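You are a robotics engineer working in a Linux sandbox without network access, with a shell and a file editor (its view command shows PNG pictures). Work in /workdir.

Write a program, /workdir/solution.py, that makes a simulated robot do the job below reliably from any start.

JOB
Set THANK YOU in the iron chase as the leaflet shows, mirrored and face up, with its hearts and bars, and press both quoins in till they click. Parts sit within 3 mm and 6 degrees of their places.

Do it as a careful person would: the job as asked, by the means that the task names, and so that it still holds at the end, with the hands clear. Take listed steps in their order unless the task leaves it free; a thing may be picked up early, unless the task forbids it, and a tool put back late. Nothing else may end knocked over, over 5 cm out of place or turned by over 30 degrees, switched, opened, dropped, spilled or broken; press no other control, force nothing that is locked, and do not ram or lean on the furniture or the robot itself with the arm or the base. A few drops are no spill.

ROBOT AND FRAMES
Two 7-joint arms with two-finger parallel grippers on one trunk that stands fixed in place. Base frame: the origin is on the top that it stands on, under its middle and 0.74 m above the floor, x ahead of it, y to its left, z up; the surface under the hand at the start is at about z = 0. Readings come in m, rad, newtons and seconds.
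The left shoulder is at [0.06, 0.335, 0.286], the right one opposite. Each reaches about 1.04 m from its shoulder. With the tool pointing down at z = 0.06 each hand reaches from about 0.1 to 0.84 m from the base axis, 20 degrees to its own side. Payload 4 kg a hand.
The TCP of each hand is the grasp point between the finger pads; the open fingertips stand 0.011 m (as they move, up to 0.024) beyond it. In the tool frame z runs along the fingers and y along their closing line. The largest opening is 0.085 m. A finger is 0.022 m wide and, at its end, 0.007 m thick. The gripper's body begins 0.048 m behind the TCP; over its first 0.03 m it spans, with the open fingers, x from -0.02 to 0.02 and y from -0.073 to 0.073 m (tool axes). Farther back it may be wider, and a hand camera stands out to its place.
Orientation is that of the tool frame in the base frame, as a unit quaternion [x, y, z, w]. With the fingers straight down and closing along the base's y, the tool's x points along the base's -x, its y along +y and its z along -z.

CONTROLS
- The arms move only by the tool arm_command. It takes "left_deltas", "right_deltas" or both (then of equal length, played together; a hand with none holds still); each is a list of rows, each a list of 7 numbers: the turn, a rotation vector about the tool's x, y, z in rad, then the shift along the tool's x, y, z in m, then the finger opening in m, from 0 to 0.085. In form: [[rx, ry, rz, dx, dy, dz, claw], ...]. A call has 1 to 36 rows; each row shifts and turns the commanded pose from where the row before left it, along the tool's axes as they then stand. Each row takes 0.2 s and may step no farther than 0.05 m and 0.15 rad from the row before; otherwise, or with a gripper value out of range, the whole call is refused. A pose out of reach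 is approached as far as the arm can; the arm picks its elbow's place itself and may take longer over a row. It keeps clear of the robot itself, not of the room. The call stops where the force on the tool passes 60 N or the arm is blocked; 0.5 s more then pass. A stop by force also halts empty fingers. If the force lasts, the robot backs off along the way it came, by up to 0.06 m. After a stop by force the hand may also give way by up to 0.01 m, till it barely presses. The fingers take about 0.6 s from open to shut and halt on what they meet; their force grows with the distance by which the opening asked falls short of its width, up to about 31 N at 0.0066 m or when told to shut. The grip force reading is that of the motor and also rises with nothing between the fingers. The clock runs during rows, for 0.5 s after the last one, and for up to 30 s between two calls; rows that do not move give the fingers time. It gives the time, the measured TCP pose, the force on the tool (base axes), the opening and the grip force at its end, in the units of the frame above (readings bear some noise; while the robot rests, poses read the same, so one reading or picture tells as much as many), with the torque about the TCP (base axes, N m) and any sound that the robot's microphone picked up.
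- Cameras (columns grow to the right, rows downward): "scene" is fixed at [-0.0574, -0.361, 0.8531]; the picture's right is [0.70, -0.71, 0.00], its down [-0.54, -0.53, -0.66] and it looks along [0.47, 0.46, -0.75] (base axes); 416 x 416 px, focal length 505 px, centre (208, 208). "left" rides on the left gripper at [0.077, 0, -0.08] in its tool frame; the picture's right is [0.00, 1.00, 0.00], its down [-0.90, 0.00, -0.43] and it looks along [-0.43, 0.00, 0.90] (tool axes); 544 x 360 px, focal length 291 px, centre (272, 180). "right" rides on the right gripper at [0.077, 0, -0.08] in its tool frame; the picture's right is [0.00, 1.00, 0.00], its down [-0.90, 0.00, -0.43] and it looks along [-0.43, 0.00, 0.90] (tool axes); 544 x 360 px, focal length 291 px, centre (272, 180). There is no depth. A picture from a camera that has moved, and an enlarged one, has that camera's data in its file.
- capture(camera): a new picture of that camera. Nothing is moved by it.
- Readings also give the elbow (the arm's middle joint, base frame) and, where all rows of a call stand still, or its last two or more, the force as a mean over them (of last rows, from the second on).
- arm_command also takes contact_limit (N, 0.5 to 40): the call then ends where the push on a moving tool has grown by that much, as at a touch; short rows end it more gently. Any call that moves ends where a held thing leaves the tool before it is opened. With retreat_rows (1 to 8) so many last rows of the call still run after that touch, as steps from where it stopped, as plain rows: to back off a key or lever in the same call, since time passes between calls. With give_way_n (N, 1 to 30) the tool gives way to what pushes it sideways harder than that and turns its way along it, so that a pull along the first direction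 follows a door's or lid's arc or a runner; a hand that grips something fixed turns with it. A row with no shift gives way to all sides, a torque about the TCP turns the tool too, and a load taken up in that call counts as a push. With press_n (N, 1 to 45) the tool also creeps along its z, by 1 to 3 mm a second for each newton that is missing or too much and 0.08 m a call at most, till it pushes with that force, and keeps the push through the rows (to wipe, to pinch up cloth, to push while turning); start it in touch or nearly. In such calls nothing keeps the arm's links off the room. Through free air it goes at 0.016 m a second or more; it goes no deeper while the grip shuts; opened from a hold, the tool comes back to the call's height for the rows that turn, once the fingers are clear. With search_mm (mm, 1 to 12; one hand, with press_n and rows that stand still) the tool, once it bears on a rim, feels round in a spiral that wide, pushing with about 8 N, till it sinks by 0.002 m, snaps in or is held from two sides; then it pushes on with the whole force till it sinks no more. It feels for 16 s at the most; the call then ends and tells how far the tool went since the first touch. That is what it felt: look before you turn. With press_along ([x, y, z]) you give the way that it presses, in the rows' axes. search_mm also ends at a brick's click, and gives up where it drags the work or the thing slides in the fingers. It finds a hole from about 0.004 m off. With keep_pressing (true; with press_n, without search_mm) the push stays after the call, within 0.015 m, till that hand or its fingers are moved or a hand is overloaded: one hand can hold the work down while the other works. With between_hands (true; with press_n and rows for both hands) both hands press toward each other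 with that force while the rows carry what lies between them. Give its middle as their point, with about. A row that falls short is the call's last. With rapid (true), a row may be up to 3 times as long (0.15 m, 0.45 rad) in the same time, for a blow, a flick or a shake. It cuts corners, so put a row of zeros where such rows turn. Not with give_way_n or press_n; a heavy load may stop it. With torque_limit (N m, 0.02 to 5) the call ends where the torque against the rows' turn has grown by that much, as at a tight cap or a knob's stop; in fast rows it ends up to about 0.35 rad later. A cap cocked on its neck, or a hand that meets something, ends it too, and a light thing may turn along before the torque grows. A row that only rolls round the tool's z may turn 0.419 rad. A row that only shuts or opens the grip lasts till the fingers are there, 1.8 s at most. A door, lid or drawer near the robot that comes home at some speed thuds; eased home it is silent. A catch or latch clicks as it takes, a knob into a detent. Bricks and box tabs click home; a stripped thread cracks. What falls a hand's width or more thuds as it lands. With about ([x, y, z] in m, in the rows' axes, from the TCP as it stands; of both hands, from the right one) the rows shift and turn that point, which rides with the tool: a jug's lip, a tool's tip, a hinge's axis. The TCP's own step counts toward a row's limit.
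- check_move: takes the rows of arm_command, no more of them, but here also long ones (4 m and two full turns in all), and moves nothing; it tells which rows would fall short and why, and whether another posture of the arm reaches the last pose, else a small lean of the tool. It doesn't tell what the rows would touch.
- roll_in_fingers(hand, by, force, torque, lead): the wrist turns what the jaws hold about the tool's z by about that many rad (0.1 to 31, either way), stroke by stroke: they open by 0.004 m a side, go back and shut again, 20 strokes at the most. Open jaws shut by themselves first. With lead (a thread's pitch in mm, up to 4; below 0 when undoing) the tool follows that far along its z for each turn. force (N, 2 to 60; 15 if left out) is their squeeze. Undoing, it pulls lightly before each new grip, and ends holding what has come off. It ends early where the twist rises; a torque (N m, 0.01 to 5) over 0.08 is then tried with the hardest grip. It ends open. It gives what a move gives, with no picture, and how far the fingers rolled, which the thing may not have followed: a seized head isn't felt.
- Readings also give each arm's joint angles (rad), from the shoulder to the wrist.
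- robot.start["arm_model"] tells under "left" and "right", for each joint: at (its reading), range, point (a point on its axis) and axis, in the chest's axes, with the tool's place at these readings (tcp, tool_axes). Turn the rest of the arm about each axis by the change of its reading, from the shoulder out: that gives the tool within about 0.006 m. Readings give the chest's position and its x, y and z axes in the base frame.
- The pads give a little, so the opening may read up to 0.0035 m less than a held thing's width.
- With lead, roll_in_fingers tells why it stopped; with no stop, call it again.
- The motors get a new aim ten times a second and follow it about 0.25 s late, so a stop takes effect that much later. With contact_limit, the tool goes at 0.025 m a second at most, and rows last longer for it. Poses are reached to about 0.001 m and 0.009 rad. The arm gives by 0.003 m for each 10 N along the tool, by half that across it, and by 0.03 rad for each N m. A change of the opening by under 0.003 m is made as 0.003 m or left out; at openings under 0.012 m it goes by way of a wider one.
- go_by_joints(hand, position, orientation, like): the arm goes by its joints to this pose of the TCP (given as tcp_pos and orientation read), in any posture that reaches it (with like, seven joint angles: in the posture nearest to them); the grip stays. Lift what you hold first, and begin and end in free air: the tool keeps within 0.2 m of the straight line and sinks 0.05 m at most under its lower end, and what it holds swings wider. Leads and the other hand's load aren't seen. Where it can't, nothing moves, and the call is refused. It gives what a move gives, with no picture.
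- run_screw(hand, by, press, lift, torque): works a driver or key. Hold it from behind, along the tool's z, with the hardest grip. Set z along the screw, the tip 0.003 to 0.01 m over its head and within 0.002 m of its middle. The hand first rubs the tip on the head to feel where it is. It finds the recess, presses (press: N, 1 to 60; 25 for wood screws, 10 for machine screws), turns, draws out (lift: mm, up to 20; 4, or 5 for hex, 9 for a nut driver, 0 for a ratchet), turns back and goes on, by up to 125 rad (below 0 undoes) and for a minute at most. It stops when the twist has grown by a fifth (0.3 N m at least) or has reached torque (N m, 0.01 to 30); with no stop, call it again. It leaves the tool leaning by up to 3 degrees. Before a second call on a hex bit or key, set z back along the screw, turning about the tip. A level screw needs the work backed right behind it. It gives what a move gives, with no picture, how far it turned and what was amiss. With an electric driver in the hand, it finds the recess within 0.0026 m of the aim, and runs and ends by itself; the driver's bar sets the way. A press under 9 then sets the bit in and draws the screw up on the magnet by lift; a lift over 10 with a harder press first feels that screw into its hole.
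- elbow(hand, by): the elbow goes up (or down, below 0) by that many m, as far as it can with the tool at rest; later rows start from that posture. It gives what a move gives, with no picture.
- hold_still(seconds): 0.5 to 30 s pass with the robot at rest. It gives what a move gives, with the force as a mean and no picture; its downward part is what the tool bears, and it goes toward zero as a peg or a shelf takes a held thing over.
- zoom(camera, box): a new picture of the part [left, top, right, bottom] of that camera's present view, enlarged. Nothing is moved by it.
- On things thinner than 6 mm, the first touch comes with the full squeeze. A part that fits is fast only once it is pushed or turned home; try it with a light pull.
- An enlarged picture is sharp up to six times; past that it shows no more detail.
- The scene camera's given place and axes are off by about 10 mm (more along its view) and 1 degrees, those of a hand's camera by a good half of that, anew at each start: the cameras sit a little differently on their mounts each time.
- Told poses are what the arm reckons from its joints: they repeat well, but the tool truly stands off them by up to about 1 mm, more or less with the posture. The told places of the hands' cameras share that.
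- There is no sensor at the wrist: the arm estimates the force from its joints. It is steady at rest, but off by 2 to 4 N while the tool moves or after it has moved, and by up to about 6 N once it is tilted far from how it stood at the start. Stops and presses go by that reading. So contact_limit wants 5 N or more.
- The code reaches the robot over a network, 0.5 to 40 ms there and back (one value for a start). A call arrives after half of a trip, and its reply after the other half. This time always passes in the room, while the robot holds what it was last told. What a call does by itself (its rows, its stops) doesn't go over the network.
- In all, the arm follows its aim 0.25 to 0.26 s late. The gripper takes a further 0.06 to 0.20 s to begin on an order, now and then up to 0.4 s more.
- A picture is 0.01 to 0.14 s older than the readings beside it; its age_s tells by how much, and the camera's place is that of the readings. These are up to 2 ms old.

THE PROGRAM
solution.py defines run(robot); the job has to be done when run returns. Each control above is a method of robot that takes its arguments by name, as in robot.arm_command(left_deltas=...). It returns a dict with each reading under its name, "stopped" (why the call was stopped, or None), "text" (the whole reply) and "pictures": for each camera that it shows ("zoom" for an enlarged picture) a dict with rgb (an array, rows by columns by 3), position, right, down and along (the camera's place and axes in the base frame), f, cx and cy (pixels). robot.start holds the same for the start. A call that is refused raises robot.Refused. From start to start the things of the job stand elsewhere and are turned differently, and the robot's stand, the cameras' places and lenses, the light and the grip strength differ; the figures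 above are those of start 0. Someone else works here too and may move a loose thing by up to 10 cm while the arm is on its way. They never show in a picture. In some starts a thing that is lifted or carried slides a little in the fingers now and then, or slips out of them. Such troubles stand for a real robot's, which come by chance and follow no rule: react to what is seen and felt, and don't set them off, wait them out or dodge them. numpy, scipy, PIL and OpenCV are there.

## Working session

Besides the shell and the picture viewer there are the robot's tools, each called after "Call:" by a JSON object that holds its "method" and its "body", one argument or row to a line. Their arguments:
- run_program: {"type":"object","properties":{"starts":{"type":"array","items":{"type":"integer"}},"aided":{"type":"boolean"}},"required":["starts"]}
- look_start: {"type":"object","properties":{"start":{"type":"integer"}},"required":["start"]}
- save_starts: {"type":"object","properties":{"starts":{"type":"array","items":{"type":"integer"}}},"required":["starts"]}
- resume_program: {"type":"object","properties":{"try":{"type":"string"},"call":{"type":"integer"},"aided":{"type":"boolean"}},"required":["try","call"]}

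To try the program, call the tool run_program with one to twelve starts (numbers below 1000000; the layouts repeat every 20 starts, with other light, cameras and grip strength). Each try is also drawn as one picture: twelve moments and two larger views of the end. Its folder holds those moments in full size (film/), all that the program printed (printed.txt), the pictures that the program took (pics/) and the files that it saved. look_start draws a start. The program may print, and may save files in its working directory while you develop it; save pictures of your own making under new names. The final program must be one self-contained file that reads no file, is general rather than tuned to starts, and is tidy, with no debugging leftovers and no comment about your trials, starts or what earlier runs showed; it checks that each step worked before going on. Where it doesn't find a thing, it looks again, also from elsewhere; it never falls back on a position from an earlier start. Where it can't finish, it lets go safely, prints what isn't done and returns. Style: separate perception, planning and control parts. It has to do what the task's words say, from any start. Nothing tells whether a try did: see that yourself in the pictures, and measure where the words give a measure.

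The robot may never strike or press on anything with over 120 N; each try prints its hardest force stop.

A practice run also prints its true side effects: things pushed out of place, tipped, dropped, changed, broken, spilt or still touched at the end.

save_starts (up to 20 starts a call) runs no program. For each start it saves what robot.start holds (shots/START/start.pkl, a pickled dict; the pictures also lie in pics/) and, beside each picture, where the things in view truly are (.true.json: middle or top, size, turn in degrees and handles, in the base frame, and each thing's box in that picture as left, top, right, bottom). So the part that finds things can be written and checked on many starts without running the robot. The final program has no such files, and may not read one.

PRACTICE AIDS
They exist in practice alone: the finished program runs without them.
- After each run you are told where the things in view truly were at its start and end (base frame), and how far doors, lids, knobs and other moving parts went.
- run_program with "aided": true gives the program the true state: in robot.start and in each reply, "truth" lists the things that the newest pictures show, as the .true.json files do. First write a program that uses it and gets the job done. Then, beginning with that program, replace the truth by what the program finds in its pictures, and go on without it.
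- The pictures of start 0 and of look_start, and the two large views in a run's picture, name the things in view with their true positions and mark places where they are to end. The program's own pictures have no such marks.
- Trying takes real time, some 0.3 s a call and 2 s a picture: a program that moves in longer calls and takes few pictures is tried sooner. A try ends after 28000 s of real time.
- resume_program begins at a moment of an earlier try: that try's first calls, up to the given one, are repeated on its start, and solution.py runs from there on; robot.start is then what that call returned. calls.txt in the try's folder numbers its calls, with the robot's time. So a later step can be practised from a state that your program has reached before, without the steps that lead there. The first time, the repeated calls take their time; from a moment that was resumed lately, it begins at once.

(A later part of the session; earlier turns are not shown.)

```bash
cd /workdir && cat src/a_head.py src/b_model.py src/c_vision.py
```

```text
"""Sets THANK YOU, mirrored, in the iron chase and locks it with both quoins.

The parts of this file: geometry, what is known of the things, perception, planning, control, the job.
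"""
from collections import Counter
from dataclasses import dataclass, replace
from functools import cached_property, lru_cache
from itertools import combinations, islice, product

import cv2
import numpy as np
from scipy import ndimage
from scipy.optimize import least_squares
from scipy.spatial.transform import Rotation

# ================================================================ geometry

MM = 0.001
AXES = np.eye(3)
UP = AXES[2]
CORNERS = np.array(list(product((-0.5, 0.5), repeat=3)))


def wrap(angle, period=2 * np.pi):
    return (angle + period / 2) % period - period / 2


def turn(rotvec):
    return Rotation.from_rotvec(rotvec).as_matrix()


def rotvec_of(matrix):
    return Rotation.from_matrix(matrix).as_rotvec()


def spin(yaw):
    c, s = np.cos(yaw), np.sin(yaw)
    return np.array([[c, -s, 0.0], [s, c, 0.0], [0.0, 0.0, 1.0]])


def length(vectors):
    return np.linalg.norm(vectors, axis=-1)


def unit(vectors):
    return vectors / np.maximum(length(vectors), 1e-12)[..., None]


@dataclass(frozen=True, eq=False)
class Pose:
    """A place and a set of axes (the columns of R)."""
    p: np.ndarray
    R: np.ndarray

    def out(self, local):
        return np.asarray(local) @ self.R.T + self.p

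    def into(self, points):
        return (np.asarray(points) - self.p) @ self.R

    def __matmul__(self, other):
        return Pose(self.out(other.p), self.R @ other.R)

    def inverse(self):
        return Pose(-self.p @ self.R, self.R.T)

    def shifted(self, by):
        return Pose(self.p + by, self.R)

    def turned(self, by):
        return Pose(self.p, self.R @ by)

    def at_height(self, z):
        return Pose(np.array([self.p[0], self.p[1], z]), self.R)

    def apart(self, other):
        """The distance between the two, seen from above."""
        return length(self.p[:2] - other.p[:2])

    def angle_to(self, other):
        return length(rotvec_of(self.R.T @ other.R))

    @property
    def yaw(self):
        return float(np.arctan2(self.R[1, 0], self.R[0, 0]))

    @property
    def tilt(self):
        return float(np.arccos(np.clip(self.R[2, 2], -1, 1)))


def level(x, y, z, yaw=0.0):
    return Pose(np.array([x, y, z], float), spin(yaw))


@dataclass(frozen=True, eq=False)
class Box:
    pose: Pose
    size: np.ndarray

    @property
    def corners(self):
        return self.pose.out(CORNERS * self.size)

    def grown(self, margin):
        return Box(self.pose, self.size + 2 * margin)

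    def distance(self, points):
        """How far the points lie outside it; below zero inside."""
        beyond = np.abs(self.pose.into(points)) - self.size / 2
        return length(np.maximum(beyond, 0)) + np.minimum(beyond.max(-1), 0)

    def hides(self, eye, points):
        """Whether it stands between the eye and each point."""
        origin = self.pose.into(eye)
        rays = self.pose.into(points) - origin + 1e-9
        ends = np.array([(side * self.size / 2 - origin) / rays for side in (-1, 1)])
        enter, leave = ends.min(0).max(-1), ends.max(0).min(-1)
        return (enter < leave) & (leave > 0) & (enter < 1)


@dataclass(frozen=True, eq=False)
class Solid:
    """Many boxes as one thing: their middles, axes and half sizes."""
    p: np.ndarray
    R: np.ndarray
    half: np.ndarray

    @classmethod
    def of(cls, boxes):
        return cls(*(np.array(column) for column in zip(*((b.pose.p, b.pose.R, b.size / 2) for b in boxes))))

    def at(self, pose):
        return Solid(pose.out(self.p), pose.R @ self.R, self.half)

    def gap(self, other, enough=0.02):
        """How far the two are apart at the least (separating axes); zero or less where they meet."""
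        offsets = other.p - self.p[:, None]
        beyond = np.abs(np.einsum("ijk,jkl->ijl", offsets, other.R)) - other.half
        i, j = np.nonzero(beyond.max(-1) - length(self.half)[:, None] < enough)
        mine, theirs = self.R[i].transpose(0, 2, 1), other.R[j].transpose(0, 2, 1)
        ways = np.hstack([mine, theirs, unit(np.cross(mine[:, :, None], theirs[:, None])).reshape(-1, 9, 3)])
        apart = (np.abs(ways @ offsets[i, j, :, None]) - np.abs(ways @ self.R[i]) @ self.half[i, :, None]
                 - np.abs(ways @ other.R[j]) @ other.half[j, :, None])
        return float(apart.max(1).min(initial=enough))


def box_between(low, high, frame=level(0, 0, 0)):
    low, high = np.array(low, float), np.array(high, float)
    return Box(frame @ level(*(low + high) / 2), np.abs(high - low))


def rectangle(long, wide):
    return np.array([[1, 1], [-1, 1], [-1, -1], [1, -1]]) * [long / 2, wide / 2]


# ================================================================ what is known of the things
#
# The chase and all parts have the axes of the finished forme as the robot faces it: x to the right, y away, z up.

FLOOR, TRAY_FLOOR, TRAY_RIM = 8 * MM, 5 * MM, 10 * MM      # above the table; FLOOR is the chase's bed
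CHASE_INSIDE, CHASE_PLATE = np.array([138.5, 99.9]) * MM, np.array([216, 149]) * MM
WALL, WALL_HEIGHT = 15 * MM, 12 * MM
RELIEF = 2.3 * MM                                          # of a letter above its block
LEAFLET, LEAFLET_SLOPE = np.array([0.42, 0.297]), np.radians(62)


@dataclass(frozen=True, eq=False)
class Kind:
    name: str
    size: np.ndarray
    material: str
    face: tuple = ()            # outlines of a block's raised letter
    symmetric: bool = True      # the same after half a turn
    slotted: bool = False       # only the side with the slot may be up


def type_block(name, width, face, symmetric=False):
    """The face is given as corners in tenths of a millimetre, with a slash before a hole."""
    outlines = [np.array([xy.split(",") for xy in outline.split()], float) * MM / 10 for outline in face.split("/")]
    return Kind(name, np.array([width, 25.4, 21.1]) * MM, "type", tuple(outlines), symmetric)


BLOCKS = {kind.name: kind for kind in (
    type_block("heart", 18.5, "0,-69 15,-50 65,-1 77,21 77,44 67,63 47,75 20,73 0,50 -20,73 -47,75 -67,63 -77,44 "
                              "-77,21 -65,-1 -15,-50"),
    type_block("A", 21.9, "-55,-110 -37,-55 37,-55 55,-110 95,-110 23,110 -23,110 -95,-110 / -25,-18 0,68 25,-18"),
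    type_block("E", 17.1, "70,110 -64,110 -64,75 34,75 34,20 -56,20 -56,-16 34,-16 34,-75 -70,-75 -70,-110 70,-110"),
    type_block("H", 20.5, "87,110 45,110 45,23 -45,23 -45,110 -87,110 -87,-110 -45,-110 -45,-16 45,-16 45,-110 "
                          "87,-110"),
    type_block("K", 19.6, "-39,-110 24,-7 45,-28 45,-110 83,-110 83,110 45,110 45,17 -34,110 -76,110 -1,18 -83,-110"),
    type_block("N", 21.1, "-38,-110 50,52 50,-110 90,-110 90,110 38,110 -50,-52 -50,110 -90,110 -90,-110", True),
    type_block("O", 22.5, "96,21 87,58 68,85 41,104 0,110 -41,104 -68,85 -87,58 -96,21 -96,-21 -87,-58 -68,-85 "
                          "-41,-104 0,-110 41,-104 68,-85 87,-58 96,-21 / 56,-17 49,-45 31,-69 0,-78 -31,-69 -49,-45 "
                          "-56,-17 -56,17 -49,45 -31,69 0,78 31,69 49,45 56,17", True),
    type_block("R", 19.2, "-39,-110 3,-26 43,-26 43,-110 80,-110 80,110 -25,110 -49,100 -63,84 -72,55 -69,24 -60,1 "
                          "-35,-20 -80,-110 / -34,31 -35,51 -27,69 -8,75 43,75 43,11 -10,11 -25,17"),
    type_block("S", 17.5, "43,-102 62,-84 73,-52 40,-46 30,-67 0,-78 -24,-74 -37,-61 -38,-40 -26,-24 35,-5 51,7 63,26 "
                          "64,59 58,83 40,101 -6,110 -40,103 -56,92 -67,57 -36,51 -21,75 9,78 29,67 31,43 14,29 "
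                          "-33,14 -59,-1 -72,-28 -72,-58 -63,-85 -47,-101 -22,-110 15,-110", True),
    type_block("T", 18.0, "18,-110 18,75 73,75 73,110 -73,110 -73,75 -18,75 -18,-110"),
    type_block("U", 20.1, "0,-112 36,-105 65,-88 85,-48 85,110 44,110 44,-40 30,-69 0,-78 -30,-69 -44,-40 -44,110 "
                          "-85,110 -85,-48 -65,-88 -36,-105"),
    type_block("Y", 21.5, "21,-19 92,110 48,110 0,19 -48,110 -92,110 -21,-19 -21,-110 21,-110"))}
LONG_BAR = Kind("long bar", np.array([101.2, 12, 14.8]) * MM, "wood")
SIDE_BAR = Kind("side bar", np.array([11.9, 74.8, 14.8]) * MM, "steel")
BRASS_QUOIN = Kind("brass quoin", np.array([55.6, 22.8, 20]) * MM, "brass", slotted=True)
STEEL_QUOIN = Kind("steel quoin", np.array([22.8, 39.8, 20]) * MM, "steel", slotted=True)
FURNITURE = (LONG_BAR, SIDE_BAR, BRASS_QUOIN, STEEL_QUOIN)


@dataclass(frozen=True, eq=False)
class Part:
    """A part, the pose of its body's middle, and how surely it was seen there (0 to 1)."""
    kind: Kind
    pose: Pose
    sure: float = 1.0

    @property
    def box(self):
        relief = RELIEF if self.kind.face else 0.0
        return Box(self.pose @ level(0, 0, relief / 2), self.kind.size + UP * relief)

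    @property
    def foot(self):
        return self.box.corners[:, 2].min()

    @property
    def upright(self):
        return self.pose.tilt < 0.12

    def at(self, pose):
        return replace(self, pose=pose)

    def resting_at(self, height):
        return self.at(self.pose.shifted(UP * (height - self.foot)))


@dataclass(frozen=True, eq=False)
class Slot:
    """Where a part belongs in the chase."""
    kind: Kind
    pose: Pose


def lay_out_forme():
    """The slots in the order of the leaflet's steps, packed into the far left corner."""
    slots = []
    left, far = CHASE_INSIDE * [-0.5, 0.5]

    def put(kind, x, y):
        slots.append(Slot(kind, level(x + kind.size[0] / 2, y - kind.size[1] / 2, kind.size[2] / 2)))

    y = far
    for row in (("K", "N", "A", "H", "T"), ("heart", "U", "O", "Y", "heart")):
        for kind, x in zip(map(BLOCKS.get, row), np.cumsum([left] + [BLOCKS[name].size[0] for name in row])):
            put(kind, x, y)
        y -= BLOCKS["K"].size[1]
        put(LONG_BAR, left, y)
        y -= LONG_BAR.size[1]
    x = left + LONG_BAR.size[0]
    put(SIDE_BAR, x, far)
    x += SIDE_BAR.size[0]
    put(BRASS_QUOIN, left + 51.4 * MM - BRASS_QUOIN.size[0] / 2, (y - far + BRASS_QUOIN.size[1]) / 2)
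    put(STEEL_QUOIN, (x - left - STEEL_QUOIN.size[0]) / 2, far - 38 * MM + STEEL_QUOIN.size[1] / 2)
    return slots


FORME = lay_out_forme()

# The hand, in the tool's axes.
OPEN = 0.085
PAD, TIP, FINGER = 22 * MM, 6.4 * MM, 12.2 * MM     # a finger's width; its thickness at the tip and farther up
TIP_LENGTH = 6.5 * MM
WRIST = 0.31                                        # from the TCP back to the wrist's bend
LENS_TILT = np.arcsin(0.43)
LENS = Pose(np.array([0.077, 0.0, -0.08]), turn([0, -LENS_TILT, 0]) @ spin(np.pi / 2))


def tip_reach(opening):
    """How far the fingertips stand beyond the TCP."""
    return float(np.interp(opening, [0.025, 0.04, 0.06, 0.085], [0.024, 0.0225, 0.019, 0.011]))


def finger_boxes(opening):
    tip, inner = tip_reach(opening), opening / 2
    return [box_between((-PAD / 2, side * inner, tip - back), (PAD / 2, side * (inner + thick), tip - front))
            for side in (-1, 1) for thick, front, back in ((TIP, 0, TIP_LENGTH), (FINGER, TIP_LENGTH, 0.04))]


def linkage_boxes(opening):
    inner, wide = opening / 2, 0.052 + opening / 4
    return [box for side in (-1, 1) for box in (
        box_between((-0.014, side * inner, -0.04), (0.014, side * (inner + 0.03), tip_reach(opening) - 0.04)),
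        box_between((-0.02, side * inner, -0.08), (0.02, side * wide, -0.04)))]


HAND_BODY = [box_between((-0.03, -0.04, -0.08), (0.03, 0.04, -0.05)),
             box_between((-0.043, -0.043, -WRIST), (0.043, 0.043, -0.08)),
             box_between((0.043, -0.025, -0.11), (0.097, 0.025, -0.075)),
             box_between((0.043, -0.048, -0.185), (0.09, 0.048, -0.145))]


# ================================================================ perception: pictures and edges

BRIGHT, YELLOW, RED = np.array([[0.5, 0.5, 0], [0, 1, -1], [1, -1, 0]], np.float32)     # weights of R, G and B
SHIFT_AND_YAW, WITH_HEIGHT, ALL_WAYS = np.eye(6)[[0, 1, 5]], np.eye(6)[[0, 1, 2, 5]], np.eye(6)


class Camera:
    """What has been learnt about a hand's camera: how it truly sits, and its colour cast."""

    def __init__(self):
        self.mount = level(0, 0, 0)
        self.white = np.ones(3, np.float32)


class View:
    """One picture with the geometry to go between its pixels and the base frame."""

    def __init__(self, picture, camera, tool, opening, datum=level(0, 0, 0)):
        u, _, vt = np.linalg.svd(np.array([picture["right"], picture["down"], picture["along"]]).T)
        self.told = datum @ Pose(np.array(picture["position"], float), u @ vt)
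        self.camera, self.tool, self.opening, self.raw = camera, tool, opening, picture["rgb"]
        self.f, self.centre = picture["f"], np.array([picture["cx"], picture["cy"]])
        self.size, self.copies = np.array(self.raw.shape[1::-1]), {}

    @property
    def pose(self):
        return self.told @ self.camera.mount

    def blurred(self, sigma):
        sigma = max(round(sigma * 2) / 2, 0.6)
        if sigma not in self.copies:
            self.copies[sigma] = cv2.GaussianBlur(self.raw.astype(np.float32), (0, 0), sigma)
        return self.copies[sigma]

    @cached_property
    def clear(self):
        """The pixels that the hand's own fingers leave free."""
        mask = np.ones(self.raw.shape[:2], np.uint8)
        for box in finger_boxes(self.opening) + linkage_boxes(self.opening):
            hull = cv2.convexHull(self.project(self.tool.out(box.corners)).astype(np.int32))
            cv2.fillConvexPoly(mask, hull, 0)
        return mask > 0

    def project(self, points, pose=None):
        local = (pose or self.pose).into(points)
        return local[..., :2] / np.maximum(local[..., 2:], MM) * self.f + self.centre

    def pixel_size(self, points):
        return np.maximum(self.pose.into(points)[..., 2], MM) / self.f

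    def shows(self, pixels, margin=2):
        within = np.all((pixels > margin) & (pixels < self.size - margin), axis=-1)
        at = np.clip(pixels, 0, self.size - 1).astype(int)
        return within & self.clear[at[..., 1], at[..., 0]]

    def share_of(self, points):
        return float(self.shows(self.project(points)).mean())

    def colours_at(self, pixels, sigma=0.0):
        """White-balanced colours at a two-dimensional array of pixel positions."""
        at = np.clip(pixels - 0.5, -1e4, 1e4).astype(np.float32)
        colours = cv2.remap(self.blurred(sigma), at[..., 0], at[..., 1], cv2.INTER_CUBIC, None, cv2.BORDER_REPLICATE)
        return np.maximum(colours, 0) / self.camera.white

    def plan(self, frame, half, cell):
        """The picture laid flat on the frame's x-y plane (x along columns, y along rows), and where it is valid."""
        nx, ny = (int(round(h / cell)) for h in half)
        grid = np.zeros((2 * ny + 1, 2 * nx + 1, 3))
        grid[..., 0], grid[..., 1] = np.meshgrid(np.arange(-nx, nx + 1), np.arange(-ny, ny + 1))
        pixels = self.project(frame.out(grid * cell))
        return self.colours_at(pixels, 0.4 * cell / self.pixel_size(frame.p)), self.shows(pixels)

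    def ground(self, pixel, height):
        """The point at that height which the pixel shows."""
        ray = self.pose.R @ np.r_[(pixel - self.centre) / self.f, 1]
        return self.pose.p + ray * (height - self.pose.p[2]) / min(ray[2], -0.2)


def neutral_colour(views):
    """The colour that the grey table takes in these views, scaled to a mean of one."""
    pixels = np.vstack([v.raw[::4, ::4][v.clear[::4, ::4]] for v in views]) + 1.0
    pixels = pixels[pixels.mean(1) > np.percentile(pixels.mean(1), 20)]
    return np.median(pixels / pixels.mean(1, keepdims=True), axis=0).astype(np.float32)


def box_means(image, size, cell):
    """For every pixel, the image's mean over a box of this size (m) round it."""
    return cv2.blur(image, tuple(2 * int(s / cell / 2) + 1 for s in size))


def at_offset(image, offset, cell):
    """For every pixel, the image's value this far (m) from it."""
    return np.roll(image, [-int(round(o / cell)) for o in offset], axis=(1, 0))


def peaks(scores, least, spacing):
    """The (row, column) of the local maxima over that score, the highest first."""
    found = np.argwhere((scores == ndimage.maximum_filter(scores, spacing)) & (scores > least))
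    return found[np.argsort(-scores[tuple(found.T)])]


class Edges:
    """Points on a thing's edges, each with its edge's number and direction and the way out across it.

    The tone is the colour that grows across an edge on the way out; without one, any change counts.
    """

    def __init__(self, segments, tone, spacing=1.5 * MM):
        rows = [(start + (end - start) * share, unit(end - start), outward, side)
                for side, (start, end, outward) in enumerate(segments)
                for share in np.linspace(0, 1, max(int(length(end - start) / spacing), 2) + 1)[1:-1]]
        self.points, self.along, self.outward, self.sides = map(np.array, zip(*rows))
        self.tone = tone

    def seen_from(self, eye):
        """Where the points lie for an eye at this place (in the thing's axes), and which of them it sees."""
        return self.points, np.ones(len(self.points), bool)


class Prism(Edges):
    """Upright walls on closed outlines, whose inside lies to their left.

    A dark prism shows only as a silhouette, so its foot is seen where a wall faces the eye.
    """

    def __init__(self, outlines, top, tone, dark_down_to=None, spacing=1.5 * MM):
        rims = [np.c_[outline, np.full(len(outline), top)] for outline in outlines]
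        super().__init__([(a, b, np.cross(unit(b - a), UP)) for rim in rims for a, b in zip(rim, np.roll(rim, -1, axis=0))],
                         tone, spacing)
        self.top, self.depth = top, 0.0 if dark_down_to is None else top - dark_down_to

    def seen_from(self, eye):
        facing = np.sum((eye - self.points) * self.outward, axis=1) > 0
        return self.points - np.outer(facing, UP * self.depth), np.full(len(facing), eye[2] > self.top)


@dataclass
class Trace:
    """A prism's points and the edges found for them in one view."""
    view: View
    prism: Prism
    points: np.ndarray
    pixels: np.ndarray
    normals: np.ndarray
    pixel_size: np.ndarray
    seen: np.ndarray
    weights: np.ndarray

    def errors(self, pose, eye=None):
        """How far the points lie off their edges, in mm."""
        off = self.view.project(pose.out(self.points), eye) - self.pixels
        return np.sum(off * self.normals, axis=1) * self.pixel_size / MM

    def hits(self, pose):
        return self.weights * np.exp(-(self.errors(pose) / (0.45 + 0.4 * self.pixel_size / MM)) ** 2)


def trace_edges(view, prism, pose, reach, screens=()):
    """Seeks each of the prism's edges in the view, within reach (m) of where the pose puts it."""
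    points, seen = prism.seen_from(pose.into(view.pose.p))
    placed = pose.out(points)
    pixels, pixel_size = view.project(placed), view.pixel_size(placed)
    normals = unit(view.project(placed + MM * prism.along @ pose.R.T) - pixels)[:, ::-1] * [1, -1]
    normals *= np.sign(np.sum((view.project(placed + MM * prism.outward @ pose.R.T) - pixels) * normals, 1))[:, None]
    grain = max(0.3 * MM / np.median(pixel_size), 1.0)
    span = float(np.clip(reach / np.median(pixel_size), 2 * grain, 60))
    steps, stride = np.linspace(-span, span, 2 * int(1.5 * span / grain) + 3, retstep=True)
    colours = view.colours_at(pixels[:, None] + normals[:, None] * steps[:, None], 0.6 * grain)
    slope = np.gradient(colours, stride / grain, axis=1) / (colours.mean((1, 2), keepdims=True) + 30)
    slope = np.sqrt(np.mean(slope ** 2, axis=2)) if prism.tone is None else slope @ prism.tone
    best = np.clip(np.argmax(slope * np.exp(-0.7 * (steps / span) ** 2), axis=1), 1, len(steps) - 2)
    before, peak, after = (slope[np.arange(len(best)), best + k] for k in (-1, 0, 1))
    nudge = (before - after) / np.minimum(2 * (before - 2 * peak + after), -1e-9)
    seen = seen & view.shows(pixels, 1 + span)
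    for screen in screens:
        seen &= ~screen.hides(view.pose.p, placed)
    offset = steps[best] + stride * np.clip(nudge, -1.5, 1.5)
    weights = np.clip(peak / 0.03, 0, 1) * (np.abs(nudge) < 1.5) * seen
    return Trace(view, prism, points, pixels + normals * offset[:, None], normals, pixel_size, seen, weights)


def nudged(pose, change):
    """The pose shifted by change[:3] (mm) and turned by change[3:] (0.02 rad), both in the base's axes."""
    return Pose(pose.p + MM * change[:3], turn(0.02 * change[3:]) @ pose.R)


def fit_edges(views, prisms, pose, reaches, ways=SHIFT_AND_YAW, screens=()):
    """Moves the pose, in the given ways, till the prisms' edges lie on those of the views. Gives it and the traces."""
    for reach in reaches:
        traces = [trace_edges(view, prism, pose, reach * MM, screens) for view in views for prism in prisms]
        weights = np.concatenate([t.weights / (0.5 + t.pixel_size / MM) for t in traces]) ** 2
        errors, *others = (np.concatenate([t.errors(moved) for t in traces])
                           for moved in [pose] + [nudged(pose, way) for way in ways])
        slopes, change = (np.array(others) - errors).T, np.zeros(len(ways))
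        for _ in range(6):
            trusted = slopes.T * weights / (1 + ((errors + slopes @ change) / (0.3 * reach)) ** 2)
            change = np.linalg.solve(trusted @ slopes + 0.02 * np.eye(len(ways)), -trusted @ errors)
        pose = nudged(pose, change @ ways)
    return pose, traces


def support(traces, pose, side=None):
    """The share of the points in view (all, or those of one side) that lie on a clear edge; a half if none is."""
    hits = np.concatenate([t.hits(pose)[t.seen & ((t.prism.sides == side) | (side is None))] for t in traces])
    return float((hits.sum() + 0.5) / (len(hits) + 1))


# ================================================================ perception: the chase, the cameras, the leaflet

CHASE_FRAME = Prism((rectangle(*(CHASE_INSIDE + 2 * WALL)), rectangle(*CHASE_INSIDE)[::-1]), WALL_HEIGHT, BRIGHT,
                    dark_down_to=0.0, spacing=6 * MM)
LEAFLET_SHEET = Prism((rectangle(*LEAFLET),), 0.0, -BRIGHT, spacing=25 * MM)
FACING_ROBOT = -np.pi / 2


def chase_scores(view, frame, half, cell):
    """For each place in the frame's plane: how much darker a chase's walls are there than what borders them."""
    colours, valid = view.plan(frame, half, cell)
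    flat = np.log(colours.mean(2) + 8)
    scores = np.zeros_like(flat)
    for axis in (0, 1):
        order = slice(None, None, 1 - 2 * axis)
        means = box_means(flat, (7 * MM, 25 * MM)[order], cell)
        for side, run in product((-1, 1), np.array([-0.38, 0.0, 0.38]) * CHASE_INSIDE[1 - axis]):
            wall, inner, outer = (at_offset(means, (side * (CHASE_INSIDE[axis] / 2 + off), run)[order], cell)
                                  for off in (WALL / 2, -9 * MM, WALL + 8 * MM))
            contrast = np.minimum(inner, outer + 0.2) - wall
            seen = at_offset(valid, (side * (CHASE_INSIDE[axis] / 2 + WALL), run)[order], cell)
            scores += np.sign(contrast) * np.sqrt(np.abs(contrast)) * seen
    return scores


def match_chase(view, around, half, yaws, cell=2 * MM):
    """The best place for the chase in one view, within half (m) of a pose."""
    best, found = -np.inf, around
    for yaw in yaws:
        frame = level(*around.p[:2], FLOOR + WALL_HEIGHT, around.yaw + yaw)
        rim = int(0.1 / cell)
        scores = cv2.GaussianBlur(chase_scores(view, frame, (half + 0.1, half + 0.1), cell), (0, 0), 1.5)
        scores = scores[rim:-rim, rim:-rim]
        row, column = np.unravel_index(scores.argmax(), scores.shape)
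        if scores.max() > best:
            place = frame.out(np.r_[(np.array([column, row]) - len(scores) // 2) * cell, 0])
            best, found = scores.max(), level(*place[:2], FLOOR, frame.yaw)
    return found


def find_chase(view):
    """The chase as this one view shows it, or None."""
    ahead = level(*view.ground(view.centre, FLOOR), FACING_ROBOT)
    rough = match_chase(view, ahead, 0.3, np.radians(np.arange(-48, 49, 6)), 3 * MM)
    pose, traces = fit_edges([view], [CHASE_FRAME], rough, (7, 5, 3, 1.5, 1), WITH_HEIGHT)
    found = support(traces, pose) * traces[0].seen.mean() > 0.6 and abs(pose.p[2] - FLOOR) < 0.025
    return pose.at_height(FLOOR) if found else None


def calibrate(camera, views, chase):
    """Finds the camera's mount and the chase together, from views of it from several sides. Gives the chase."""
    traces = []
    for view in views:
        rough = match_chase(view, chase, 0.03, [0.0])
        pose, (trace,) = fit_edges([view], [CHASE_FRAME], rough, (6, 4, 2.5, 1.5), WITH_HEIGHT)
        if support([trace], pose) > 0.5 and trace.seen.mean() > 0.6:
            traces.append(trace)
    if len(traces) < 4:
        return None
    for reach in (1.5, 0.8, 0.8):
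        def moved(change):
            mount = camera.mount @ Pose(MM * change[:3], turn(0.005 * change[3:6]))
            return mount, nudged(chase, change[6:] @ SHIFT_AND_YAW)

        def errors(change):
            mount, pose = moved(change)
            return np.concatenate([t.errors(pose, t.view.told @ mount) * t.weights for t in traces])
        camera.mount, chase = moved(least_squares(errors, np.zeros(9), loss="soft_l1", f_scale=0.3).x)
        traces = [trace_edges(view, CHASE_FRAME, chase, reach * MM) for view in views]
    return chase if support(traces, chase) > 0.6 else None


def leaflet_at(foot):
    """The pose of the leaflet's sheet when the middle of its lower edge lies there."""
    return foot.turned(turn([LEAFLET_SLOPE, 0, 0])) @ level(0, LEAFLET[1] / 2, 0)


def find_leaflet(views, chase):
    """The pose of the leaflet's sheet, which stands somewhere behind the chase; or None."""
    places = chase.at_height(0).out([(x, y, 0) for x in np.arange(-0.3, 0.3, 0.012) for y in np.arange(0.05, 0.4, 0.01)])
    best, rough = -np.inf, None
    for yaw in chase.yaw + np.radians(np.arange(-20, 21, 4)):
        sheet, scores = leaflet_at(level(0, 0, 0, yaw)), np.zeros(len(places))
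        for view in views:
            inner, outer = (view.project(places[:, None] + sheet.out(LEAFLET_SHEET.points + off * LEAFLET_SHEET.outward))
                            for off in (-0.008, 0.014))
            contrast = np.log((view.colours_at(inner).mean(2) + 8) / (view.colours_at(outer).mean(2) + 8))
            scores += np.sum(np.clip(contrast, -0.3, 0.3) * view.shows(inner) * view.shows(outer), axis=1)
        if scores.max() > best:
            best, rough = scores.max(), sheet.shifted(places[scores.argmax()])
    pose, traces = fit_edges(views, [LEAFLET_SHEET], rough, (15, 10, 6, 4))
    return pose if sum(t.hits(pose).sum() for t in traces) > 15 else None
```

```bash
cd /workdir && cat src/d_find.py
```

```text
# ================================================================ perception: the parts

PATCH = 37                                      # side of a block's template, in mm
BEVEL = 0.25 * MM                               # by which worn edges make a part look smaller
BLOCK_YAWS = np.radians(np.arange(0, 360, 7.5))


def looks_like(material, colours):
    """How well each colour suits the material, from 0 to 1."""
    mean = colours.mean(-1) + 15
    yellow, red = colours @ YELLOW / mean, colours @ RED / mean
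    margin = {"type": np.minimum(yellow - 0.14, yellow - 0.7 * red),
              "wood": np.minimum(red - 0.1, red - 0.9 * yellow),
              "brass": np.minimum(yellow - 0.1, yellow - 1.5 * red),
              "steel": 0.16 - np.maximum(np.abs(yellow), np.abs(red))}[material]
    return np.clip(margin / 0.08, 0, 1)


@lru_cache
def block_templates():
    """For each block and yaw: the bare wood on its top, with zero mean and unit length, and the pixels that count."""
    labels, templates, masks = list(product(BLOCKS.values(), BLOCK_YAWS)), [], []

    def painted(outlines, yaw):
        canvas = np.zeros((4 * PATCH, 4 * PATCH), np.float32)
        corners = [np.round((o @ spin(yaw)[:2, :2].T / MM * 4 + 2 * PATCH - 0.5) * 8).astype(np.int32) for o in outlines]
        return cv2.resize(cv2.fillPoly(canvas, corners, 1.0, shift=3), (PATCH, PATCH), interpolation=cv2.INTER_AREA)

    for kind, yaw in labels:
        wood = cv2.GaussianBlur(painted([rectangle(*kind.size[:2]), *kind.face], yaw), (0, 0), 0.9).ravel()
        mask = painted([rectangle(*kind.size[:2] + 4 * MM)], yaw).ravel() > 0.5
        templates.append(unit((wood - wood[mask].mean()) * mask))
        masks.append(mask)
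    return labels, np.array(templates, np.float32), np.array(masks, np.float32)


def read_block(yellow, row, column, play=7):
    """The block that best explains a plan (1 mm cells) near that cell: its match, kind, yaw and offset (m)."""
    labels, templates, masks = block_templates()
    reach = PATCH // 2 + play
    patch = cv2.getRectSubPix(yellow, (2 * reach + 1,) * 2, (float(column), float(row)))
    windows = np.lib.stride_tricks.sliding_window_view(patch, (PATCH, PATCH)).reshape(-1, PATCH ** 2)
    spread = windows ** 2 @ masks.T - (windows @ masks.T) ** 2 / masks.sum(1)
    matches = windows @ templates.T / np.sqrt(np.maximum(spread, 1.0))
    window, label = np.unravel_index(matches.argmax(), matches.shape)
    return (matches.max(), *labels[label], (np.array(divmod(window, 2 * play + 1))[::-1] - play) * MM)


def plan_of(view, height, cell, screens):
    """A square plan of what the view shows at that height: its frame, its colours and where it is valid."""
    middle = view.ground(view.size * [0.5, 0.4], height)
    half = min(1.25 * view.size[0] / 2 * view.pixel_size(middle), 0.4)
    frame = level(*middle)
    colours, valid = view.plan(frame, (half, half), cell)
    for screen in screens:
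        steps = np.linspace(-half, half, 100)
        grid = np.dstack([*np.meshgrid(steps, steps), np.zeros((100, 100))])
        valid &= cv2.resize(screen.hides(view.pose.p, frame.out(grid)).astype(np.uint8), valid.shape) == 0
    return frame, colours, valid


def sight_blocks(view, screens):
    """Guesses at upright blocks in one view, each with its score."""
    height = TRAY_FLOOR / 2 + BLOCKS["K"].size[2] + RELIEF / 2
    frame, colours, valid = plan_of(view, height, MM, screens)
    yellow = np.ascontiguousarray(colours @ YELLOW)
    wood = looks_like("type", colours) * valid
    spread = np.minimum(*(ndimage.minimum_filter1d(box_means(wood, (24 * MM, 9 * MM)[::order], MM), 13, axis)
                          for order, axis in ((1, 0), (-1, 1))))
    for row, column in peaks(cv2.GaussianBlur(spread, (0, 0), 4), 0.12, 15)[:40]:
        match, kind, yaw, offset = read_block(yellow, row, column)
        if match > 0.6:
            top = frame.out(np.r_[(np.array([column, row]) - len(valid) // 2) * MM + offset, 0])
            yield match, Part(kind, level(*top[:2], height - (kind.size[2] + RELIEF) / 2, yaw))


def sight_boxes(view, kinds, screens, cell=1.5 * MM):
    """Guesses at plain boxes of these kinds in one view, each with its score."""
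    height = TRAY_FLOOR / 2 + np.mean([kind.size[2] for kind in kinds])
    frame, colours, valid = plan_of(view, height, cell, screens)
    logs, middle = np.log(colours + 15), len(valid) // 2
    suits = {m: (looks_like(m, colours) * valid).astype(np.float32) for m in {kind.material for kind in kinds}}
    best = {kind: np.zeros((2, *valid.shape), np.float32) for kind in kinds}
    for degrees in range(0, 90, 5):
        def turned(image, by=degrees):
            return cv2.warpAffine(image, cv2.getRotationMatrix2D((middle, middle), by, 1), valid.shape)
        flat, seen = turned(logs), turned(valid.astype(np.float32)) > 0.99
        slopes = [np.sqrt(cv2.transform(cv2.Sobel(cv2.blur(flat, size), -1, *way, scale=1 / 8) ** 2, np.ones((1, 3)) / 3))
                  for way, size in (((1, 0), (1, 3)), ((0, 1), (3, 1)))]
        edges = [np.clip((slopes[k] - slopes[1 - k]) / 0.05, 0, 1) * seen for k in (0, 1)]
        for kind, order in product(kinds, (1, -1)):
            size = kind.size[:2][::order]
            score = box_means(turned(suits[kind.material]), size * 0.7, cell)
            score *= 1 - box_means(np.maximum(*edges), np.maximum(size - 9 * MM, 0), cell)
            for axis in (0, 1):
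                sides = box_means(edges[axis], size * (1 - AXES[axis, :2]) * 0.85, cell)
                offset = size * AXES[axis, :2] / 2
                score *= np.sqrt(np.abs(at_offset(sides, offset, cell) * at_offset(sides, -offset, cell)))
            score = turned(score, -degrees)
            better = score > best[kind][0]
            best[kind][0][better], best[kind][1][better] = score[better], degrees + 45 * (1 - order)
    for kind, (scores, degrees) in best.items():
        for row, column in peaks(scores, 0.12, 13)[:4]:
            top = frame.out(np.r_[(np.array([column, row]) - middle) * cell, 0])
            pose = level(*top[:2], height - kind.size[2] / 2, np.radians(degrees[row, column]))
            yield scores[row, column], Part(kind, pose)


class Letter(Prism):
    """A block's raised letter, as far as it stands out against the bare wood round it."""
    CELL, MARGIN = 0.1 * MM, 0.5 * MM

    def __init__(self, kind):
        super().__init__(kind.face, kind.size[2] / 2 + RELIEF, YELLOW, dark_down_to=kind.size[2] / 2)
        self.half = kind.size / 2
        corners = [np.round((outline + self.half[:2]) / self.CELL).astype(np.int32) for outline in kind.face]
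        self.ink = cv2.fillPoly(np.zeros(np.round(kind.size[1::-1] / self.CELL).astype(int), np.uint8), corners, 1)

    def hides(self, eye, points):
        hidden = np.zeros(len(points), bool)
        for height in np.linspace(self.half[2], self.top, 5):
            share = (height - points[:, 2:]) / (eye[2] - points[:, 2:])
            cells = (points + share * (eye - points) + self.half)[:, 1::-1] / self.CELL
            hidden |= (ndimage.map_coordinates(self.ink, cells.T, order=0) > 0) & (share[:, 0] > -1e-6)
        return hidden

    def seen_from(self, eye):
        points, seen = super().seen_from(eye)
        behind = eye + (points - eye) * (self.half[2] - eye[2]) / (points[:, 2:] - eye[2]) + self.MARGIN * self.outward
        on_wood = np.all(np.abs(behind[:, :2]) < self.half[:2], axis=1)
        return points, seen & on_wood & ~self.hides(eye, behind)


class Silhouette(Edges):
    """The edges of a box where a side that faces the eye meets one that doesn't."""

    def __init__(self, size, tone, letter=None):
        super().__init__([(a * size, b * size, unit(a + b)) for a, b in combinations(CORNERS, 2) if length(a - b) == 1], tone)
        self.letter, long = letter, np.argmax(size)
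        self.sides = np.where(self.along[:, long] == 0, 12 + (self.points[:, long] > 0), self.sides)    # an end is one side

    def seen_from(self, eye):
        seen = np.sum((eye - self.points) * self.outward > 0, axis=1) == 1
        if self.letter:
            seen &= ~self.letter.hides(eye, self.points - Letter.MARGIN * self.outward * [1, 1, 0])
        return self.points, seen


@lru_cache
def prisms_of(kind):
    """The edges by which a part is known: wood by its outline and its letter, metal by its shining top."""
    if kind.face:
        letter = Letter(kind)
        return Silhouette(kind.size - BEVEL, -YELLOW, letter), letter
    if kind.material == "wood":
        return (Silhouette(kind.size - BEVEL, -RED),)
    return (Prism([rectangle(*kind.size[:2])], kind.size[2] / 2, -BRIGHT),)


def top_colours(view, part, across=(-0.3, 0.3)):
    """Colours along lines on the part's top that run its long way, at these shares of its width."""
    order = 1 if part.kind.size[0] > part.kind.size[1] else -1
    points = [[(*(run, off)[::order], 0.5) for run in np.linspace(-0.28, 0.28, 9)] for off in across]
    return view.colours_at(view.project(part.pose.out(np.array(points) * part.kind.size)))


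def shows_slot(view, part):
    shades = top_colours(view, part, np.arange(-8, 9) / 40).mean((1, 2))
    return shades[5:-5].min() < 0.85 * shades[[0, -1]].min()


def proof(part, traces):
    """How surely the traces of one view show this part at its pose, from 0 to 1."""
    if part.kind.face:
        return min(support(traces[1:], part.pose), 0.3 + support(traces[:1], part.pose))
    view, seen = traces[0].view, traces[0].prism.sides[traces[0].seen]
    sides = [support(traces, part.pose, side) for side in set(seen)] or [0.5]
    colour = looks_like(part.kind.material, top_colours(view, part)).mean()
    slot = not part.kind.slotted or shows_slot(view, part)
    return min(np.mean(sides), min(sides) + 0.3, colour + 0.3) * slot


def fit_part(part, views, reaches, ways=SHIFT_AND_YAW, screens=()):
    """The part moved in those ways till it fits the views, and with the sureness that they give it."""
    prisms = prisms_of(part.kind)
    pose, traces = fit_edges(views, prisms, part.pose, reaches, ways, screens)
    proofs = [proof(part.at(pose), traces[k:k + len(prisms)]) for k in range(0, len(traces), len(prisms))]
    return Part(part.kind, pose, float(np.mean(proofs)))


def surest(parts):
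    return max(parts, key=lambda part: part.sure)


def overlap(a, b):
    return min(a.box.distance(b.pose.p), b.box.distance(a.pose.p)) < 2 * MM


def guess_parts(view, screens):
    """Guesses at the upright parts in a wide view, the likeliest first."""
    guesses = (*sight_blocks(view, screens), *sight_boxes(view, FURNITURE, screens))
    return [part for _, part in sorted(guesses, key=lambda guess: -guess[0]) if view.share_of(part.box.corners) > 0.7]


def slid_to(part, view, foot):
    """The part moved along the line of sight to its top, till it rests at that height."""
    ray = part.pose.out(UP * part.kind.size[2] / 2) - view.pose.p
    return part.at(part.pose.shifted(ray * (foot - part.foot) / ray[2]))


def examine(guess, view):
    """What a close view shows where the guess lies. A block's letter is read anew."""
    options = [guess]
    if guess.kind.face:
        frame = level(*guess.pose.out(UP * (guess.kind.size[2] + RELIEF) / 2))
        _, kind, yaw, offset = read_block(view.plan(frame, (0.03, 0.03), MM)[0] @ YELLOW, 30, 30)
        options += [Part(kind, level(*guess.pose.p + np.r_[offset, 0], yaw + flip)) for flip in (0, np.pi)]
    rough = surest(fit_part(option, [view], (4, 2.5, 1.5)) for option in options)
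    part = fit_part(rough, [view], (1.5, 0.8), WITH_HEIGHT)
    return slid_to(part, view, guess.foot) if abs(part.foot - guess.foot) < 0.04 * view.pose.p[2] else rough


def locate(guess, views, floors):
    """The same from two close views, which give the height too."""
    part = fit_part(examine(guess, views[-1]), views, (3, 1.5, 0.8), WITH_HEIGHT)
    floor = min(floors, key=lambda height: abs(height - part.foot))
    return fit_part(slid_to(part, views[-1], floor) if abs(floor - part.foot) < 2.5 * MM else part, views[-1:], (1.5, 0.8))


def see_held(part, view):
    """The part between the fingers. That it has sunk or tipped between their pads is believed only on clear signs."""
    x, y, z = view.tool.R.T
    ways = np.array([[*x, 0, 0, 0], [*y, 0, 0, 0], [*z, 0, 0, 0], [0, 0, 0, *y]])
    best = fit_part(part, [view], (3, 1.5, 0.8), ways[:2])
    if best.sure < 0.7 and part.kind.material in ("type", "wood"):
        guesses = (part.at(nudged(part.pose, np.array([slide, 0, sink, tip]) @ ways))
                   for slide, sink, tip in product((0, -5, 5), (0, 5, 10), (0, -8, 8)))
        slid = surest(fit_part(guess, [view], (3, 1.5, 0.8, 0.8), ways) for guess in guesses)
        best = slid if slid.sure > best.sure + 0.15 else best
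    return best.at(best.pose.shifted(y * ((view.tool.p - best.pose.p) @ y)))


def see_in_chase(parts, view, chase):
    """The parts as a view of the chase shows them, measured against the chase in that same view."""
    seen, traces = fit_edges([view], [CHASE_FRAME], chase, (2.5, 1.5, 0.8), screens=[part.box for part in parts])
    shift = (seen if support(traces, seen) > 0.6 else chase) @ chase.inverse()
    parts = [part.at(shift @ part.pose) for part in parts]
    for part in parts:
        screens = [other.box.grown(0.5 * MM) for other in parts if other is not part]
        best = fit_part(part, [view], (2.5, 1.5, 0.8), screens=screens)
        for offset in product((0, 4, 8, -4), (0, -4, -8, 4)):
            if best.sure < 0.7:
                guess = part.at(part.pose.shifted(chase.R[:, :2] @ offset * MM))
                other = fit_part(guess, [view], (2.5, 1.5, 0.8), screens=screens)
                best = other if other.sure > best.sure + 0.15 else best
        yield best.at(shift.inverse() @ best.pose)


def is_bare(views, spot, radius, screens):
    """Whether the nearest view that shows all the ground round the spot shows no edge on it."""
    corners = spot.out(np.c_[rectangle(2 * radius, 2 * radius), np.zeros(4)])
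    for view in sorted(views, key=lambda view: length(view.pose.p - spot.p)):
        if view.share_of(corners) == 1 and not any(screen.hides(view.pose.p, corners).any() for screen in screens):
            colours, valid = view.plan(spot, (radius, radius), 2 * MM)
            flat = cv2.blur(np.log(colours + 15), (2, 2))
            return valid.all() and np.hypot(*np.gradient(flat, axis=(0, 1))).max() < 0.05
    return False
```

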